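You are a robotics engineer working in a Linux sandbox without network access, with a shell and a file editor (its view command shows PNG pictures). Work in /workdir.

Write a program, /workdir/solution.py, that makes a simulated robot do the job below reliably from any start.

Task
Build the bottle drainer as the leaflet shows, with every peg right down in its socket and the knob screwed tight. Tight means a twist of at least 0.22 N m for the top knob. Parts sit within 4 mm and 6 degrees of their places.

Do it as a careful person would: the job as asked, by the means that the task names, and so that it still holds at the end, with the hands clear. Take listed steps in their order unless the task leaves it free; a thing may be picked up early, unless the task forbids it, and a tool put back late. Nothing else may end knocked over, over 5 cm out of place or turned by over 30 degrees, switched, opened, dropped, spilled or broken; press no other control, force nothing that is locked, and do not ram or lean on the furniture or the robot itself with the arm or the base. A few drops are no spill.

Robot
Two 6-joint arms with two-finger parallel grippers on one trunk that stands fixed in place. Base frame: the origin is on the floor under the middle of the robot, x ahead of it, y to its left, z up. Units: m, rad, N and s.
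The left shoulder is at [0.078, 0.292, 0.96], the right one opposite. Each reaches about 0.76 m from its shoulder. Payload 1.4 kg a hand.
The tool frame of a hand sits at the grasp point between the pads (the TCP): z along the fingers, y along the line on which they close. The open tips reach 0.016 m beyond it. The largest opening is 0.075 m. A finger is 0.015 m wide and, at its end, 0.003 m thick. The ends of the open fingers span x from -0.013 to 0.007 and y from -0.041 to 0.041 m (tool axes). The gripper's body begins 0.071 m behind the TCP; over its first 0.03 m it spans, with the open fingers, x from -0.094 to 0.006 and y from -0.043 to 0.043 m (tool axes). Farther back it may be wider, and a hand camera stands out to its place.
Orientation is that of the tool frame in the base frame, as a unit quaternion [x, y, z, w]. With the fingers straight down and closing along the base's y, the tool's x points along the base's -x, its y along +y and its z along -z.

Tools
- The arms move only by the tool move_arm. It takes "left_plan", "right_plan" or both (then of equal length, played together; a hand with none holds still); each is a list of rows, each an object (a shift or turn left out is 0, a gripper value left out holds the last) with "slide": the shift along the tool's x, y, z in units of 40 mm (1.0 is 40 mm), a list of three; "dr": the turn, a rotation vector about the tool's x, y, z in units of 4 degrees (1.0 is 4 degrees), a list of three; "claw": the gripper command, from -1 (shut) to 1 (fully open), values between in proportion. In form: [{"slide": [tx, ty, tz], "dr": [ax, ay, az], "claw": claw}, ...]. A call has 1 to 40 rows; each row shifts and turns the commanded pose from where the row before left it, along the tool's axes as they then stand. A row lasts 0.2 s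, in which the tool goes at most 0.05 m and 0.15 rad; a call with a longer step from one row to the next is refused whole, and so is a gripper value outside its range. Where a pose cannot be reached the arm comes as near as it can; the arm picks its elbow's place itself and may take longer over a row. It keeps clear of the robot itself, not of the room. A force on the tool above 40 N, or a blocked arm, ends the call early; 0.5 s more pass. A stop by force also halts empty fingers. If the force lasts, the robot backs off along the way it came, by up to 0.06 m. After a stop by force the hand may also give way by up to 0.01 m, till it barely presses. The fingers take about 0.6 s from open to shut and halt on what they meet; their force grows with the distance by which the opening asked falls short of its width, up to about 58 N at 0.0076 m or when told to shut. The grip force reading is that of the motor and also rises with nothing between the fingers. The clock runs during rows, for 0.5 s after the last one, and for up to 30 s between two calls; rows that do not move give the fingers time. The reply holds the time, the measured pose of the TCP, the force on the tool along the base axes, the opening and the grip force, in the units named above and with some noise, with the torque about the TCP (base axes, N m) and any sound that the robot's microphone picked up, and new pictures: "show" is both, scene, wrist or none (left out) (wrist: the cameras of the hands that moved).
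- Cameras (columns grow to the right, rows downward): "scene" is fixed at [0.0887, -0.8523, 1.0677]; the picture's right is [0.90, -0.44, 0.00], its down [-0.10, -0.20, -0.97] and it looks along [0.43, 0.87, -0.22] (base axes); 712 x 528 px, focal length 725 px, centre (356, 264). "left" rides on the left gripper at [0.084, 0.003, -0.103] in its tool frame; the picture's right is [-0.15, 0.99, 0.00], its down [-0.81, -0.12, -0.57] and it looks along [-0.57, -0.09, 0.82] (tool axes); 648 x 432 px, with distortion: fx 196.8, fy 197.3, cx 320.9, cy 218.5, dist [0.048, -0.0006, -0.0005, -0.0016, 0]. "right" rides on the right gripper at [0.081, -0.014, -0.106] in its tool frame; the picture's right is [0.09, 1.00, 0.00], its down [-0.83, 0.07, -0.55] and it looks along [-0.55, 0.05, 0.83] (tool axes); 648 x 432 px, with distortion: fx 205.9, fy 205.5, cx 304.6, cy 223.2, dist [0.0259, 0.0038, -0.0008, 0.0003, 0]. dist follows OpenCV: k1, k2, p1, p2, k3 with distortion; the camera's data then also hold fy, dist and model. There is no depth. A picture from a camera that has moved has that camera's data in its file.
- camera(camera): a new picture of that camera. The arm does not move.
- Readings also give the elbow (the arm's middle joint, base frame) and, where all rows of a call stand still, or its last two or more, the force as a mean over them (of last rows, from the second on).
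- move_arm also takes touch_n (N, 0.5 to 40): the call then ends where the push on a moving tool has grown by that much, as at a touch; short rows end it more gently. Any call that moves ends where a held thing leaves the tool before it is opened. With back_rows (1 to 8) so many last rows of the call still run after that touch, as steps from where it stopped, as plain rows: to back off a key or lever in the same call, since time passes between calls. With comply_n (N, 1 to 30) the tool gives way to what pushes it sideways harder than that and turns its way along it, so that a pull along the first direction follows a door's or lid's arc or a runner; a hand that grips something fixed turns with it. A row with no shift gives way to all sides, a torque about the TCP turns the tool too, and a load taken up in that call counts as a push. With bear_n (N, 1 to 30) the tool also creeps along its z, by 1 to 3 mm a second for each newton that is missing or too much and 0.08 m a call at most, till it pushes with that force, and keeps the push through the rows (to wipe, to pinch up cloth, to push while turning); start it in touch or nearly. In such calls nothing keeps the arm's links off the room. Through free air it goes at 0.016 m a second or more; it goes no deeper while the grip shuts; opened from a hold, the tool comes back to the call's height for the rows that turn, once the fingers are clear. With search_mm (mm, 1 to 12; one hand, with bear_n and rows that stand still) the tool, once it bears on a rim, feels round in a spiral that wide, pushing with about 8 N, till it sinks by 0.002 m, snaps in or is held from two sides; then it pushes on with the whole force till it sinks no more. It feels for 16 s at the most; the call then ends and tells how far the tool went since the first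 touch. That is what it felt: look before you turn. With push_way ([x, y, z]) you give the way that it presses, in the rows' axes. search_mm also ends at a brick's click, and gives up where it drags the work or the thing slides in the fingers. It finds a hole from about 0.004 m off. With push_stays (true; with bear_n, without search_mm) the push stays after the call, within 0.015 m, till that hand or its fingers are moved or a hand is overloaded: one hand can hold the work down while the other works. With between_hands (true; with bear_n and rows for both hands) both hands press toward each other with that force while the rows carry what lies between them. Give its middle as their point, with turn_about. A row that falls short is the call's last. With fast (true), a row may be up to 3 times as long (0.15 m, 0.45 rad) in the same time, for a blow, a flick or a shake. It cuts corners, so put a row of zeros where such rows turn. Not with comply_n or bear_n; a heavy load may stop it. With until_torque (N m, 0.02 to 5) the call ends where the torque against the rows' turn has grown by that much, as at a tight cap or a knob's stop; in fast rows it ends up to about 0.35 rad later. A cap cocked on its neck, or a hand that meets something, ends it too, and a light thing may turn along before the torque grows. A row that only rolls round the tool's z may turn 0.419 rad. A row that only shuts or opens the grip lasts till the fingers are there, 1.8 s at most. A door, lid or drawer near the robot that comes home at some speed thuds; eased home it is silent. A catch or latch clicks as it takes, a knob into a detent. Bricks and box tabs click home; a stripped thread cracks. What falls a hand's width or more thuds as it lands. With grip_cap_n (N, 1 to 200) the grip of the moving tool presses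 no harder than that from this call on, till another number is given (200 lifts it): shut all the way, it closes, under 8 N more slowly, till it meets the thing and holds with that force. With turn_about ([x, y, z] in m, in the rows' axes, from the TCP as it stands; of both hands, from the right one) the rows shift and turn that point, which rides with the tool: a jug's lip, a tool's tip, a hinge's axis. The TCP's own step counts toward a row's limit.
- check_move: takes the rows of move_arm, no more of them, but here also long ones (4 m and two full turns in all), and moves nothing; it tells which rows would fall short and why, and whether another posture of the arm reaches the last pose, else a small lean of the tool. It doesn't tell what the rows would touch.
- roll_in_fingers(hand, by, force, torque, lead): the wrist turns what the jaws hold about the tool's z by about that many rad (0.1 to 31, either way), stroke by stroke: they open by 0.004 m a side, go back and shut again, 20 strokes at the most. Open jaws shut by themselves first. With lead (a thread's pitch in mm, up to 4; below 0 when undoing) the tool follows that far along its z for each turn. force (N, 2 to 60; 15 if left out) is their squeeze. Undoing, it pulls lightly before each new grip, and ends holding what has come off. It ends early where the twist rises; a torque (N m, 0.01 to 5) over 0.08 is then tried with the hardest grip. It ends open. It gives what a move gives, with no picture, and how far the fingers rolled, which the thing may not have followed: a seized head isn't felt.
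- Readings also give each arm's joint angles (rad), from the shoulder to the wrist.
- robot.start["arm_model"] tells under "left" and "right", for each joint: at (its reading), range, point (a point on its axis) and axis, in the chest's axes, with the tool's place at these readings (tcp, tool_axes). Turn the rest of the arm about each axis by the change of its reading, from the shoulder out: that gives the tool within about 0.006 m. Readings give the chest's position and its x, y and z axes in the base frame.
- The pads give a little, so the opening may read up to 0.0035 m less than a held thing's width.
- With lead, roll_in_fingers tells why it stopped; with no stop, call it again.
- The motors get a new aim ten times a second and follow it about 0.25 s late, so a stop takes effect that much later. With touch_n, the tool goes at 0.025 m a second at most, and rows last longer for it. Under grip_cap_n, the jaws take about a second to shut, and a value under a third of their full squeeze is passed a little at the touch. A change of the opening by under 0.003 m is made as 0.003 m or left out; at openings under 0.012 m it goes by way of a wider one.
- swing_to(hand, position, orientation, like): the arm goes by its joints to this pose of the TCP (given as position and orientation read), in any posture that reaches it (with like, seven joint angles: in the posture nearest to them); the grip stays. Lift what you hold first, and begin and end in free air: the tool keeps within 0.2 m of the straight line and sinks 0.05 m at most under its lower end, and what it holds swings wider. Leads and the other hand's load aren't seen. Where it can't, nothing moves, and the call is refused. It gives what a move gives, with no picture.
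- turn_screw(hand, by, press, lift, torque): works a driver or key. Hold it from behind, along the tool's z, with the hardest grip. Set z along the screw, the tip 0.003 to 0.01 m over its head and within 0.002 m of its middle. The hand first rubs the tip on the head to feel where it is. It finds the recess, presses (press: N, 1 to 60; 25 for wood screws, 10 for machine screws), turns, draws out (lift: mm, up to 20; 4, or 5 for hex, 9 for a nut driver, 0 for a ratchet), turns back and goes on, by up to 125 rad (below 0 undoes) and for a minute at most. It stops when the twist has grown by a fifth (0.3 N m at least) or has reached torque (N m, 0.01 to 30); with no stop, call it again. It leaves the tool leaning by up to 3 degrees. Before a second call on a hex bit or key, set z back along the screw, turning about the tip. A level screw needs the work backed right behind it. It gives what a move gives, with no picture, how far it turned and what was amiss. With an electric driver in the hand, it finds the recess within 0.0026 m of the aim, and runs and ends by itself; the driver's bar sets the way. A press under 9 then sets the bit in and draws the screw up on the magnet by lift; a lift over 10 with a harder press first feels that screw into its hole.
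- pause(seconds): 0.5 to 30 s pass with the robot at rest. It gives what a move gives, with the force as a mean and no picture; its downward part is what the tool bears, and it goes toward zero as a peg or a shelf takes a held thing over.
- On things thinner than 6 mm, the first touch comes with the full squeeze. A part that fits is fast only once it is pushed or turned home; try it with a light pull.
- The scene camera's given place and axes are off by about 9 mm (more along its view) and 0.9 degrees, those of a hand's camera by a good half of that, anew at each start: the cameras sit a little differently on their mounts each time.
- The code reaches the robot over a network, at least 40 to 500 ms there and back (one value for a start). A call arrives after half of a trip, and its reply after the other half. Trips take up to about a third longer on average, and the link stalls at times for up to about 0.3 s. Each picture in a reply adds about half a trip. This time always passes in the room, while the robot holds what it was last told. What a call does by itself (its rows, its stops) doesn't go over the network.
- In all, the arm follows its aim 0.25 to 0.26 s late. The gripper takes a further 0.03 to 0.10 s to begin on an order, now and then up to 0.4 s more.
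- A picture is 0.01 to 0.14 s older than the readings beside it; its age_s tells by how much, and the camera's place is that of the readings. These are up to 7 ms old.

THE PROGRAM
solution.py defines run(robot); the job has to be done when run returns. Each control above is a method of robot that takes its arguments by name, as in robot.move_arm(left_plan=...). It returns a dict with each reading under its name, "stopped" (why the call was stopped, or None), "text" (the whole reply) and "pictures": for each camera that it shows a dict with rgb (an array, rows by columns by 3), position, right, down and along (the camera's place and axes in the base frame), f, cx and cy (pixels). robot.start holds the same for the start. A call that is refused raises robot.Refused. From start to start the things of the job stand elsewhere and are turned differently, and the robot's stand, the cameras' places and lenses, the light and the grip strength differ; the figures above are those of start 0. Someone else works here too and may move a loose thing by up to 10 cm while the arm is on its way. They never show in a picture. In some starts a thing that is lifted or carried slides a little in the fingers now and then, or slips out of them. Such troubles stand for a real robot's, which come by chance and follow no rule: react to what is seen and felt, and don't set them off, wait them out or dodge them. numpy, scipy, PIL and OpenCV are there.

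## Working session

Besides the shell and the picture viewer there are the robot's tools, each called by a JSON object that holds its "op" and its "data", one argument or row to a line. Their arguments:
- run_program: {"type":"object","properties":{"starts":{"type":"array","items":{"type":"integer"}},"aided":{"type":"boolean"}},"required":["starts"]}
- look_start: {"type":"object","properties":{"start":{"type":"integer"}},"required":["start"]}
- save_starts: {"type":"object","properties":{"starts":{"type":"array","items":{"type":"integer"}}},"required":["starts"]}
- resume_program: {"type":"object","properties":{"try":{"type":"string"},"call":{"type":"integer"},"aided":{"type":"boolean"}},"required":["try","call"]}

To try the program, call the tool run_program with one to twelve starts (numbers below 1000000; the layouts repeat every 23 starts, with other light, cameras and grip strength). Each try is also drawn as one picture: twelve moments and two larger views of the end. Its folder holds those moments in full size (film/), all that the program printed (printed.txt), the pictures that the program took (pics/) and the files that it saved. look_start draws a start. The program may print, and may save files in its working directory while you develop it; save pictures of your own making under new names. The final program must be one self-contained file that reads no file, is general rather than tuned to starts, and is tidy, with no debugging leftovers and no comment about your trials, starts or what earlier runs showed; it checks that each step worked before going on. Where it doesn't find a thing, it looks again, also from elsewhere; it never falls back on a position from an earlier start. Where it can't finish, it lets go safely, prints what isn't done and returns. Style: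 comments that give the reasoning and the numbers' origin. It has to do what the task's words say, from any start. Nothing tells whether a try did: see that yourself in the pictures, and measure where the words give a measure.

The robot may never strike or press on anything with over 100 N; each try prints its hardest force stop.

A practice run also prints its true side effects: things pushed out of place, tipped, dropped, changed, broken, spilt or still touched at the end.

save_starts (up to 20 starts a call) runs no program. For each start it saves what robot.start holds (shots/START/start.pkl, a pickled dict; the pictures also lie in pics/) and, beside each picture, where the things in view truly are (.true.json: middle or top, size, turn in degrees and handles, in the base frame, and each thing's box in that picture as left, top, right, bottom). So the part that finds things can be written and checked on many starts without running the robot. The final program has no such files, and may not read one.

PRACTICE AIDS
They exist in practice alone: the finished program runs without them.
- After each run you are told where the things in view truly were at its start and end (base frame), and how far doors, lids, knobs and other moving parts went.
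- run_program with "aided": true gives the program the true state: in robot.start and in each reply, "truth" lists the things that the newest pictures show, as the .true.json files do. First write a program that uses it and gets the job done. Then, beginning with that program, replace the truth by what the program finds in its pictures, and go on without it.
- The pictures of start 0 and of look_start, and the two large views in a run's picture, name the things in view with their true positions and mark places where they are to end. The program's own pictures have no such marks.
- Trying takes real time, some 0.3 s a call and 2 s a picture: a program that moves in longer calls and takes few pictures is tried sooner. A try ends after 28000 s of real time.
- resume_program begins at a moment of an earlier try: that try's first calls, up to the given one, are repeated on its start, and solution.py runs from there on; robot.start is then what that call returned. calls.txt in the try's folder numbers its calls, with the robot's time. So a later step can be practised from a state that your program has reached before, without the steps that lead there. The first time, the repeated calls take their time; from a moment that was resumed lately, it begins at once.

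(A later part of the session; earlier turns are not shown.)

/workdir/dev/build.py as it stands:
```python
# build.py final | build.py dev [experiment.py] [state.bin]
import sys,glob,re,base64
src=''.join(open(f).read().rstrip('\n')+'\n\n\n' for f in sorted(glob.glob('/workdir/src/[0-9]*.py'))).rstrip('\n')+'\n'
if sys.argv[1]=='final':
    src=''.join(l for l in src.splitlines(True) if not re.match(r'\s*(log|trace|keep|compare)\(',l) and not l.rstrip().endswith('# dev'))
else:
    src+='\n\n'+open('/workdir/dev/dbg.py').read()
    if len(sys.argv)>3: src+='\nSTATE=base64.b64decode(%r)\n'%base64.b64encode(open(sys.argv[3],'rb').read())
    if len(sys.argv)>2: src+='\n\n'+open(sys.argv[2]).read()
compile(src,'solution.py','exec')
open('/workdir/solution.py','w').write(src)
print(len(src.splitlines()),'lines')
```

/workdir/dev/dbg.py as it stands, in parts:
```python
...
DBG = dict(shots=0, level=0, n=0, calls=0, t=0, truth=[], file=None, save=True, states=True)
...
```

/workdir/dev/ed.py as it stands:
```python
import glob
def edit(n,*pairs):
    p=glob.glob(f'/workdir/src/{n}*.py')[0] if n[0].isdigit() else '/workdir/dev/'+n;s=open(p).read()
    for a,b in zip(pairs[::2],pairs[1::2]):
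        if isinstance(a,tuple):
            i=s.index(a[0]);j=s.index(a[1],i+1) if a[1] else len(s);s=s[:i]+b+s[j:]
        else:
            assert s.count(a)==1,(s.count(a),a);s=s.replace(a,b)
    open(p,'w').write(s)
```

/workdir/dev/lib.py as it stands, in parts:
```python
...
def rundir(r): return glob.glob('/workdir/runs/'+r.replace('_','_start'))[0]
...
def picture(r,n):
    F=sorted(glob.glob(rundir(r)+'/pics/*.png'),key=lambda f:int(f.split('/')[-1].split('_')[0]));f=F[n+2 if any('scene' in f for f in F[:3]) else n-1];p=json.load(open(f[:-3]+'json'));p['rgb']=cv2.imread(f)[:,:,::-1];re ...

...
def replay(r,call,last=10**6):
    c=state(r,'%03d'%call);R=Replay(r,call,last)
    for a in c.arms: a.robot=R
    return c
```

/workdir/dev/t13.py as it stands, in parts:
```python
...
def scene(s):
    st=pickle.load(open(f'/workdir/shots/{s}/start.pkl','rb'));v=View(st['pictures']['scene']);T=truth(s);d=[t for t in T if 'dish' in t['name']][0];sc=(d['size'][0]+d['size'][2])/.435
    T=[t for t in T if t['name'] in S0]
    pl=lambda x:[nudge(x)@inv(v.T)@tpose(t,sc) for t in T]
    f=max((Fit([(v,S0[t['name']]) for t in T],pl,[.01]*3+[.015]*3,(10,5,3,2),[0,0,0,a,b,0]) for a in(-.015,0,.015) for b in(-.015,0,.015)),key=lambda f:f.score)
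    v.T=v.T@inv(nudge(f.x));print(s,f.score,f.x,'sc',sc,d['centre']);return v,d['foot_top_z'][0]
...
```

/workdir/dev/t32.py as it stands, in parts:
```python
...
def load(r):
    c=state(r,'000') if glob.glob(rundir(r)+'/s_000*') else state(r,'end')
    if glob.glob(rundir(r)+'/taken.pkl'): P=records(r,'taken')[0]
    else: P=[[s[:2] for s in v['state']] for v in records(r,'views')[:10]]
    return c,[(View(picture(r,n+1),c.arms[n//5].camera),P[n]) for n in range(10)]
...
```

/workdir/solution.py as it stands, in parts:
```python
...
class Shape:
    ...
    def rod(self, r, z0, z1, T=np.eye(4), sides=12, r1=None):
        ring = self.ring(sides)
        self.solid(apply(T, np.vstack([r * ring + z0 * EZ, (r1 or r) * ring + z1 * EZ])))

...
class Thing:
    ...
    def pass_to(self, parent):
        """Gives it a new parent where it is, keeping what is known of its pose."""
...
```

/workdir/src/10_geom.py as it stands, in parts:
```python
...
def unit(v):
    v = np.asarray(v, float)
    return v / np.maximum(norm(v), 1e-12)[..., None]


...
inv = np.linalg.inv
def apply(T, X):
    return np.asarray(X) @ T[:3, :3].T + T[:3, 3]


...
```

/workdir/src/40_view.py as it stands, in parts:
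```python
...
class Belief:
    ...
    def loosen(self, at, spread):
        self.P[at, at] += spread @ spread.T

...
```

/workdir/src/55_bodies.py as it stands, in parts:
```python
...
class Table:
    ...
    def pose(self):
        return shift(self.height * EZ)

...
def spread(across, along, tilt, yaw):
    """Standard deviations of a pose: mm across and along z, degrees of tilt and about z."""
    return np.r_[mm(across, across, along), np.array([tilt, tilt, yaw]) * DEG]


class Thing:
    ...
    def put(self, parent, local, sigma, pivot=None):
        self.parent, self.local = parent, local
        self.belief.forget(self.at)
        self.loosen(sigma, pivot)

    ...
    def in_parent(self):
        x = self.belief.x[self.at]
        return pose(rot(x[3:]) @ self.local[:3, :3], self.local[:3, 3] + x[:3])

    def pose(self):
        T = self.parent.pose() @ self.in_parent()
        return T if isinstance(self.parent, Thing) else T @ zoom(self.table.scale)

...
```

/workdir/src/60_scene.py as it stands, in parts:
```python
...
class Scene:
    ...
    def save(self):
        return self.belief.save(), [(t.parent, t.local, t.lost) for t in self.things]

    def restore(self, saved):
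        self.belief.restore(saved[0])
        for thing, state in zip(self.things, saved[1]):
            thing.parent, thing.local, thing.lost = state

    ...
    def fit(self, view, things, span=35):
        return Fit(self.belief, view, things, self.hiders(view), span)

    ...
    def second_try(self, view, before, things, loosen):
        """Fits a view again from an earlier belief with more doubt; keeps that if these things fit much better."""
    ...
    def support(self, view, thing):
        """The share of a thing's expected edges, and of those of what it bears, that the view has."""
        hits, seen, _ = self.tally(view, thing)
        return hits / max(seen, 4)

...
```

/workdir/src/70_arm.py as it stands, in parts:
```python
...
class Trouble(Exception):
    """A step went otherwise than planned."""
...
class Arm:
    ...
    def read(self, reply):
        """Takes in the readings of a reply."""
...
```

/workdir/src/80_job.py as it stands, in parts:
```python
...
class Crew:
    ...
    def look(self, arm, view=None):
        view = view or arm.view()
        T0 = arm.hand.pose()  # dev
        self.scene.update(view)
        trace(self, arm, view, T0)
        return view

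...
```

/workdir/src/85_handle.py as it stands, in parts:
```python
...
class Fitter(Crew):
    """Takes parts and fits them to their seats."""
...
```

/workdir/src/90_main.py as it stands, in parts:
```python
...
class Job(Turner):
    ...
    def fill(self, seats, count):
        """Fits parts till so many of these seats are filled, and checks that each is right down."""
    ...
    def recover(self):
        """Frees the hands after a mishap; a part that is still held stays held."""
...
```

View /workdir/dev/a.jpg

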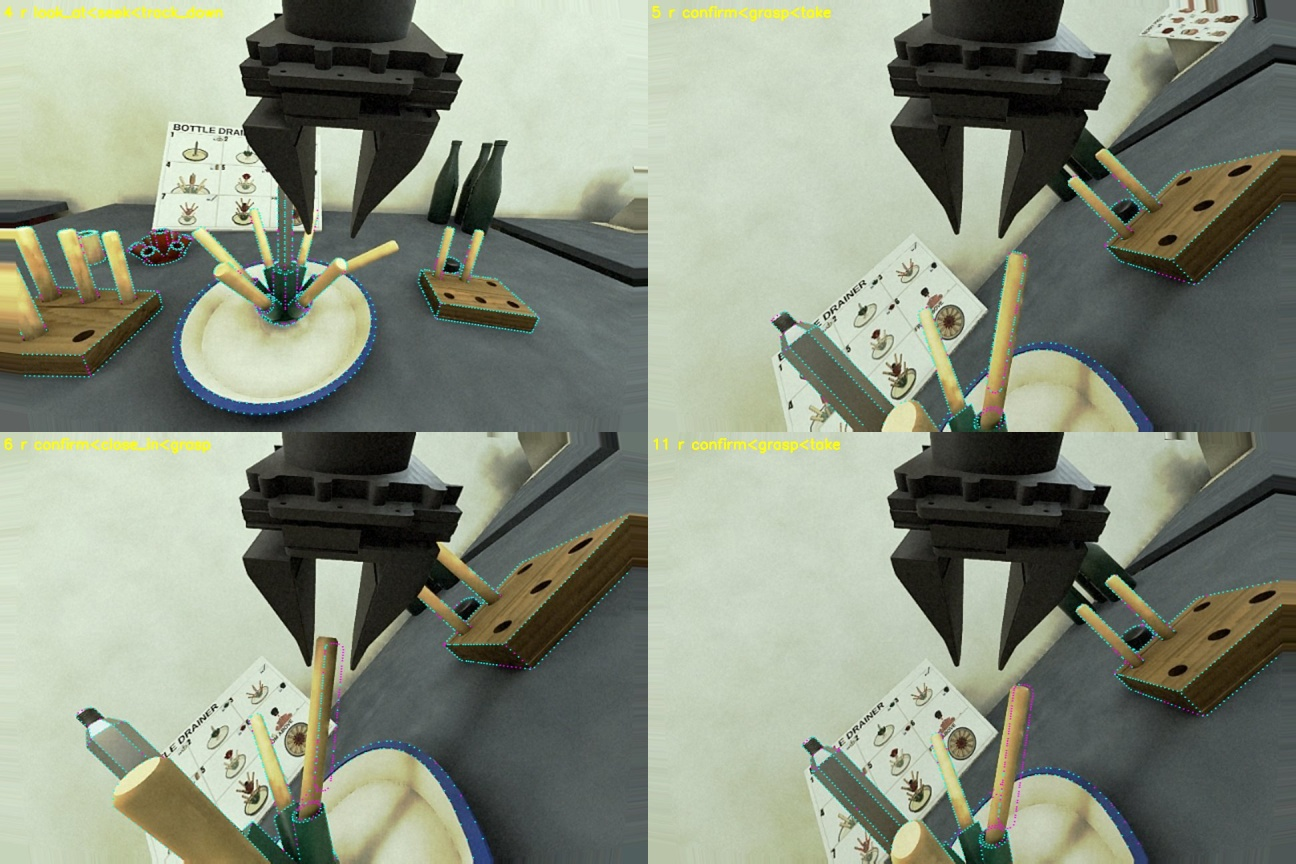

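```bash
cd /workdir/dev; grep -n "def loosen" -A10 ../src/55_bodies.py | head -50; grep -n "def spread" -A6 ../src/*.py; grep -n "def lying" -B1 -A6 ../src/55_bodies.py; ls ../runs/038_start47/*.bin; ls ../runs/038_start47/pics | head -5; cat v.sh
```

```text
52:    def loosen(self, sigma, pivot=None):
53-        """Adds doubt, in the parent's axes; the turns are about the pivot, or about its own foot."""
54-        arm = np.zeros(3) if pivot is None else pivot - self.in_parent()[:3, 3]
55-        self.belief.loosen(self.at, adjoint(shift(arm)) * sigma)
56-
57-    def fall(self):
58-        """Gives it up for lost. Where it was thought to lie tells less than where it first fell."""
59-        self.fell_at, self.parent = self.fell_at if self.lying else self.middle, None
60-
61-    def flip(self):
62-        """Takes the other end of a lying rod to be its foot."""
--
145:    def loosen(self):
146-        self.belief.loosen(self.wobble, np.diag(6 * self.WOBBLE))
147-
148-    def flex(self, q, torques):
149-        return self.FLEX * (weight_torques(self.side, frames(self.side, q)) - torques)
150-
151-    @property
152-    def shape(self):
153-        return hand_shape(int(round(self.gap / MM)))
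154-
155-    def amendment(self, motors):
../src/55_bodies.py:31:def spread(across, along, tilt, yaw):
../src/55_bodies.py-32-    """Standard deviations of a pose: mm across and along z, degrees of tilt and about z."""
../src/55_bodies.py-33-    return np.r_[mm(across, across, along), np.array([tilt, tilt, yaw]) * DEG]
../src/55_bodies.py-34-
../src/55_bodies.py-35-
../src/55_bodies.py-36-class Thing:
../src/55_bodies.py-37-    """A part that stands on the table, sits on another part or is held by a hand: its parent."""
70-    @property
71:    def lying(self):
72-        return self.base is self.table and self.parent.name in ('table', 'dish') and self.local[2, 2] < 0.9
73-
74-    def face(self, yaw, sigma):
75-        """Sets its turn about the parent's z anew."""
76-        self.local = pose(rot(yaw * EZ), self.local[:3, 3])
77-        self.belief.forget(self.at.stop - 1)
../runs/038_start47/s_000_c0.bin
../runs/038_start47/s_013_c13.bin
../runs/038_start47/s_024_c24.bin
../runs/038_start47/s_034_c34.bin
../runs/038_start47/s_055_c55.bin
../runs/038_start47/s_074_c74.bin
../runs/038_start47/s_093_c93.bin
../runs/038_start47/s_112_c112.bin
../runs/038_start47/s_133_c133.bin
../runs/038_start47/s_183_c183.bin
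../runs/038_start47/s_188_c188.bin
321_left.json
321_left.png
325_right.json
325_right.png
327_right.json
#!/bin/bash
# v.sh run fromP toP [extra exclude]
sed -n "/^P$2 /,/^P$3 /p" /workdir/runs/${1/_/_start}/dbg.txt | grep -v -E "cand|LAG|option|key |fingers 0${4:+|$4}" | sed 's/ z 0\..*//; s/  */ /g; s/\[ /[/g; s/\. / /g; s/ \]/]/g' | cut -c1-${W:-150}
```

```bash
cd /workdir/dev; cat > e44.py <<'E'
from ed import edit
edit('85','''        view = self.look(arm)
        there = ''','''        view = self.look(arm)
        if thing.lying:     # it was found from afar, so it may be some millimetres off
            self.scene.second_try(view, self.scene.belief.save(), [thing], lambda: thing.loosen(spread(3, 3, 3, 3)))
        there = ''')
E
python e44.py; cat > t55.py <<'E'
from lib import *
import lib
F=sorted(glob.glob(rundir('038_47')+'/pics/*.png'),key=lambda f:int(f.split('/')[-1].split('_')[0]))
def picture(r,n):
    f=F[n];p=json.load(open(f[:-3]+'json'));p['rgb']=cv2.imread(f)[:,:,::-1];return p
lib.picture=picture
lib.log=lambda k,*a:k<2 and 'LAG' not in a[0] and print(*a)
for call in (0,13,24):
    c=replay('038_47',call)
    try: c.recover();c.fill(c.sockets[c.scene.green],6)
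    except (End,Trouble) as e: print('END',repr(e))
    for p in c.scene.pegs:
        if p.parent and p.lying:
            T=[np.array(t['centre']) for t in DBG['truth'] if 'peg' in t['name']]
            print('err',(min((p.middle-t for t in T),key=norm)*1e3).round(1))
E
OMP_NUM_THREADS=1 python t55.py 2>&1 | cut -c1-170
```

```text
P1 c3 t0 right look_at<track_down<fetch [-0.1 -0.8 -0.1] dis 0.68/654 gre 0.69/417 red 0.49/80 spa 0.69/30 rac 0.77/184 rac 0.88/42 peg 0.77/27 peg 0.88/44 peg 0.86/21 pe
   likeliest peg [-8]
   in a hole? 0.12 43
P2 c5 t0 right look_at<seek<track_down [0.1 0.2 0.2] dis 0.68/473 gre 0.68/302 red 0.45/81 spa 0.63/18 kno 0.56/34 rac 0.73/165 rac 0.86/166 peg 0.84/29 peg 0.79/29 peg 0
P3 c7 t0 right look_at<seek<track_down [-0.2  0.2 -0. ] dis 0.64/483 gre 0.61/302 red 0.39/59 rac 0.64/82 peg 0.73/35 peg 0.67/29 peg 0.72/32 peg 0.83/19 peg 0.87/20 z 0.
P4 c9 t0 right look_at<seek<track_down [ 0.  -0.1  0.2] dis 0.70/591 gre 0.68/383 red 0.56/183 spa 0.71/37 kno 0.71/10 rac 0.82/290 rac 0.81/216 peg 0.78/40 peg 0.76/26 p
   fallen 3 1.96 [ 0.517 -0.154  0.797] [-0.512 -0.633  0.581]
   fallen fit 0.9 40 [ 0.516 -0.175  0.807] [-0.434 -0.667  0.659]
   costs [np.float64(0.4)] ('right', 40)
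P5 c11 t0 right confirm<grasp<take [ 0.8  0.5 -0.1] dis 0.73/437 gre 0.69/144 kno 0.68/13 rac 0.79/258 peg 0.87/15 peg 0.76/73 peg 0.73/101 z 0.7192 s 1.033
   second try 1 False [73.937  0.743] [82.772  0.785]
P6 c13 t0 right confirm<close_in<grasp [-0.4 -0.3  0. ] dis 0.65/472 gre 0.74/231 kno 0.70/11 rac 0.81/212 peg 0.90/54 peg 0.80/67 peg 0.31/104 z 0.7192 s 1.033
   second try 1 False [36.839  0.354] [38.284  0.337]
END Trouble('the peg is not where it was')
P7 c16 t0 right look_at<track_down<fetch [-0.2  0.1 -0.1] dis 0.69/692 gre 0.69/450 red 0.53/149 spa 0.76/43 kno 0.44/30 rac 0.79/308 rac 0.78/194 peg 0.57/26 peg 0.85/46
   likeliest peg [-9]
   in a hole? 0.11 50
P8 c18 t0 right look_at<seek<track_down [ 0.1 -0.2  0.2] dis 0.69/569 gre 0.70/362 red 0.43/94 spa 0.69/24 kno 0.63/21 rac 0.79/260 rac 0.83/236 peg 0.90/27 peg 0.81/39 p
P9 c20 t0 right look_at<seek<track_down [-0.2  0.3 -0. ] dis 0.66/463 gre 0.63/309 red 0.38/54 rac 0.61/89 rac 0.93/44 peg 0.78/34 peg 0.77/27 peg 0.77/33 peg 0.91/20 peg
P10 c22 t0 right look_at<seek<track_down [-0.  -0.1  0.1] dis 0.73/612 gre 0.72/394 red 0.57/193 spa 0.75/40 kno 0.44/9 rac 0.79/246 rac 0.80/212 peg 0.78/41 peg 0.88/21 
   fallen 3 2.1 [ 0.499 -0.166  0.813] [-0.456 -0.619  0.639]
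   fallen fit 0.91 46 [ 0.506 -0.17   0.811] [-0.382 -0.705  0.651]
   costs [np.float64(0.4)] ('right', 40)
P11 c24 t0 right confirm<grasp<take [ 1.1  0.7 -0.1] dis 0.64/474 gre 0.70/177 kno 0.64/18 rac 0.77/252 peg 0.91/23 peg 0.76/68 peg 0.28/101 z 0.7193 s 1.033
   second try 1 False [0. 0.] [3. 0.]
END Trouble('the peg is not where it was')
P22 c26 t0 right look_at<track_down<fetch [ 0.3 -0.5 -0.2] dis 0.72/614 gre 0.68/418 red 0.33/35 spa 0.62/13 rac 0.71/119 peg 0.81/33 peg 0.81/44 peg 0.79/39 peg 0.88/48 
   likeliest peg [-6]
   in a hole? 0.14 35
P23 c28 t0 right look_at<seek<track_down [0.  0.1 0. ] dis 0.67/601 gre 0.67/379 red 0.54/131 spa 0.72/26 kno 0.62/13 rac 0.84/337 rac 0.82/233 peg 0.82/35 peg 0.82/33 pe
P24 c30 t0 right look_at<seek<track_down [-0.1  0.5  0.1] dis 0.67/464 gre 0.63/315 red 0.49/24 spa 0.47/18 kno 0.81/9 rac 0.75/127 rac 0.86/105 peg 0.77/33 peg 0.85/22 p
P25 c32 t0 right look_at<seek<track_down [-0.3 -0.4  0.1] dis 0.72/647 gre 0.71/410 red 0.64/225 kno 0.78/9 rac 0.87/124 rac 0.80/176 peg 0.80/49 peg 0.88/14 peg 0.80/45 
   fallen 3 2.26 [ 0.502 -0.171  0.817] [-0.452 -0.713  0.536]
   fallen fit 0.91 43 [ 0.505 -0.171  0.811] [-0.273 -0.79   0.607]
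   costs [np.float64(0.4)] ('right', 40)
P26 c34 t0 right confirm<grasp<take [ 0.5  0.4 -0. ] dis 0.63/527 gre 0.71/209 kno 0.68/22 rac 0.76/225 peg 0.88/22 peg 0.79/62 peg 0.31/96 z 0.7193 s 1.033
   second try 1 False [29.468  0.306] [34.963  0.331]
END Trouble('the peg is not where it was')
```

```bash
cd /workdir/dev; cat > t56.py <<'E'
exec(open('t55.py').read().split('lib.log=')[0])
lib.log=lambda k,*a:0
def er(p):
    T=[np.array(t['centre']) for t in DBG['truth'] if 'peg' in t['name']]
    return (min((p.middle-t for t in T),key=norm)*1e3).round(1)
def confirm(self,arm,thing,hand_at):
    S=self.scene;print('before',er(thing),unit(thing.pose()[:3,2]),np.sqrt(np.diag(S.belief.P[thing.at,thing.at]))*1e3, S.belief.x[thing.at]*1e3)
    view=self.look(arm);print(' after',er(thing),S.support(view,thing))
    b=S.save()
    for d in (1,3,6):
      for span in (10,20):
        thing.put(thing.parent,thing.in_parent(),spread(d,d,d,d),apply(inv(thing.parent.pose()),thing.middle))
        f=S.fit(view,[thing],span);print('   ',d,span,round(f.score,2),er(thing),unit(thing.pose()[:3,2]))
        S.restore(b)
    if S.support(view,thing)<.45: raise Trouble()
Fitter.confirm=confirm
for call in (0,13,24):
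    c=replay('038_47',call)
    try: c.recover();c.fill(c.sockets[c.scene.green],6)
    except (End,Trouble) as e: print('END',repr(e))
E
OMP_NUM_THREADS=1 python t56.py 2>&1 | cut -c1-170; sed -n 36,51p ../src/55_bodies.py; sed -n 89,120p ../src/55_bodies.py
```

```text
before [ 20.7 -12.2  -7.5] [-0.42  -0.646  0.638] [ 2.     2.     2.    17.453 17.453 34.907] [0. 0. 0. 0. 0. 0.]
 after [27.4 -8.3 -3.8] 0.7265871240157593
    1 10 0.73 [28.  -8.3 -4. ] [-0.39  -0.699  0.599]
    1 20 0.73 [28.  -8.3 -4. ] [-0.39  -0.699  0.599]
    3 10 0.74 [30.4 -8.7 -4.8] [-0.37  -0.711  0.597]
    3 20 0.74 [30.4 -8.7 -4.8] [-0.37  -0.711  0.597]
    6 10 0.75 [33.  -9.3 -5.7] [-0.35  -0.723  0.596]
    6 20 0.75 [33.  -9.3 -5.7] [-0.35  -0.723  0.596]
before [27.4 -8.3 -3.8] [-0.396 -0.694  0.601] [ 1.05   0.787  0.664  2.855 16.749 23.918] [ 0.189  7.443  5.583 46.203 10.765 37.094]
 after [30.3 -8.7 -4.8] 0.3119498738434404
    1 10 0.56 [32.  -6.8 -1.2] [-0.357 -0.729  0.584]
    1 20 0.56 [32.  -6.8 -1.2] [-0.357 -0.729  0.584]
    3 10 0.42 [31.6 -4.6  1.5] [-0.377 -0.683  0.626]
    3 20 0.42 [31.6 -4.6  1.5] [-0.377 -0.683  0.626]
    6 10 0.42 [31.8 -4.7  1.6] [-0.375 -0.682  0.627]
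    6 20 0.42 [31.8 -4.7  1.6] [-0.375 -0.682  0.627]
END Trouble()
before [11.3 -6.7 -4.3] [-0.37  -0.682  0.63 ] [ 2.     2.     2.    17.453 17.453 34.907] [0. 0. 0. 0. 0. 0.]
 after [11.5 -6.8 -4.3] 0.2762591977666791
    1 10 0.76 [12.5 -2.8 -1.7] [-0.361 -0.714  0.6  ]
    1 20 0.76 [12.5 -2.8 -1.7] [-0.361 -0.714  0.6  ]
    3 10 0.82 [10.  -1.3 -1.5] [-0.301 -0.746  0.595]
    3 20 0.82 [10.  -1.3 -1.5] [-0.301 -0.746  0.595]
    6 10 0.83 [ 5.4  0.3 -0.6] [-0.249 -0.769  0.588]
    6 20 0.83 [ 5.4  0.3 -0.6] [-0.249 -0.769  0.588]
END Trouble()
before [10.3 -8.1 -4. ] [-0.264 -0.765  0.588] [ 2.     2.     2.    17.453 17.453 34.907] [0. 0. 0. 0. 0. 0.]
 after [11.3 -8.7 -2.7] 0.30679492795284075
    1 10 0.26 [12.4 -7.6 -1.7] [-0.229 -0.735  0.638]
    1 20 0.26 [12.4 -7.6 -1.7] [-0.229 -0.735  0.638]
    3 10 0.75 [ 7.8 -3.   1.4] [-0.255 -0.767  0.589]
    3 20 0.75 [ 7.8 -3.   1.4] [-0.255 -0.767  0.589]
    6 10 0.74 [ 2.7 -2.4  2.7] [-0.246 -0.77   0.588]
    6 20 0.74 [ 2.7 -2.4  2.7] [-0.246 -0.77   0.588]
END Trouble()
class Thing:
    """A part that stands on the table, sits on another part or is held by a hand: its parent."""

    halo = 0.5 * MM

    def __init__(self, table, name):
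        self.table, self.belief, self.name, self.shape = table, table.belief, name, SHAPES[name]
        self.at, self.parent, self.local = self.belief.add(np.zeros(6)), None, np.eye(4)
        self.lost = False       # a picture has shown that it isn't where it is believed to be
        self.fell_at = None     # where it was when it fell, if it has fallen

    def put(self, parent, local, sigma, pivot=None):
        self.parent, self.local = parent, local
        self.belief.forget(self.at)
        self.loosen(sigma, pivot)

        P[:, self.at] = P @ A.T

    @property
    def base(self):
        """The table or the hand that bears it in the end; None while it isn't found."""
        return self.parent.base if isinstance(self.parent, Thing) else self.parent

    def rides_on(self, other):
        return self is other or isinstance(self.parent, Thing) and self.parent.rides_on(other)

    def in_parent(self):
        x = self.belief.x[self.at]
        return pose(rot(x[3:]) @ self.local[:3, :3], self.local[:3, 3] + x[:3])

    def pose(self):
        T = self.parent.pose() @ self.in_parent()
        return T if isinstance(self.parent, Thing) else T @ zoom(self.table.scale)

    def motion(self):
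        M, foot = self.parent.motion(), self.pose()[:3, 3]
        M[:6, self.at] = adjoint(pose(rigid(self.parent.pose())[:3, :3], foot))
        if not isinstance(self.parent, Thing):
            M[:, self.table.scale_at.start] = np.r_[-foot, 0, 0, 0, 1] / self.table.scale
        return M


class Hand:
    """Where a hand truly is: its motors' angles plus the errors that the pictures reveal.

    The sizes of these errors are calibrated against the hand cameras, over the whole workspace.
    """
```

```bash
cd /workdir/dev; cat > e45.py <<'E'
from ed import edit
edit('85','''        if thing.lying:     # it was found from afar, so it may be some millimetres off
            self.scene.second_try(view, self.scene.belief.save(), [thing], lambda: thing.loosen(spread(3, 3, 3, 3)))
''','''        if thing.lying:
            self.scene.refit(view, thing)
''')
edit('60','''            thing.pass_to(self.dish)
''','''            thing.pass_to(self.dish)

    def refit(self, view, rod):
        """Fits a fallen rod afresh to a close view; it was found from afar, and may be some millimetres off."""
        def alone():
            rod.loosen(spread(4, 4, 4, 4), apply(inv(rod.parent.pose()), rod.middle))
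            self.fit(view, [rod], 15)

        self.second_try(view, self.belief.save(), [rod], alone)
''')
E
python e45.py; OMP_NUM_THREADS=1 python t55.py 2>&1 | cut -c1-170 | grep -E "second|END|err"; cd ..; python dev/build.py final; python dev/lint.py; cp solution.py dev/final_v2.py; python dev/build.py dev
```

```text
   second try 1 False [73.968  0.745] [82.772  0.785]
   second try 1 False [37.385  0.404] [38.284  0.337]
END Trouble('the peg is not where it was')
   second try 1 True [83.057  0.826] [3. 0.]
   second try 1 False [28.39   0.663] [32.524  0.697]
END Trouble('the fingers did not get hold of the peg')
   second try 1 True [73.263  0.743] [34.963  0.331]
END Trouble('the peg is not where it was')
err [ 2.7 -2.4  2.8]
2614 lines
unused def run
undefined []
2743 lines
```

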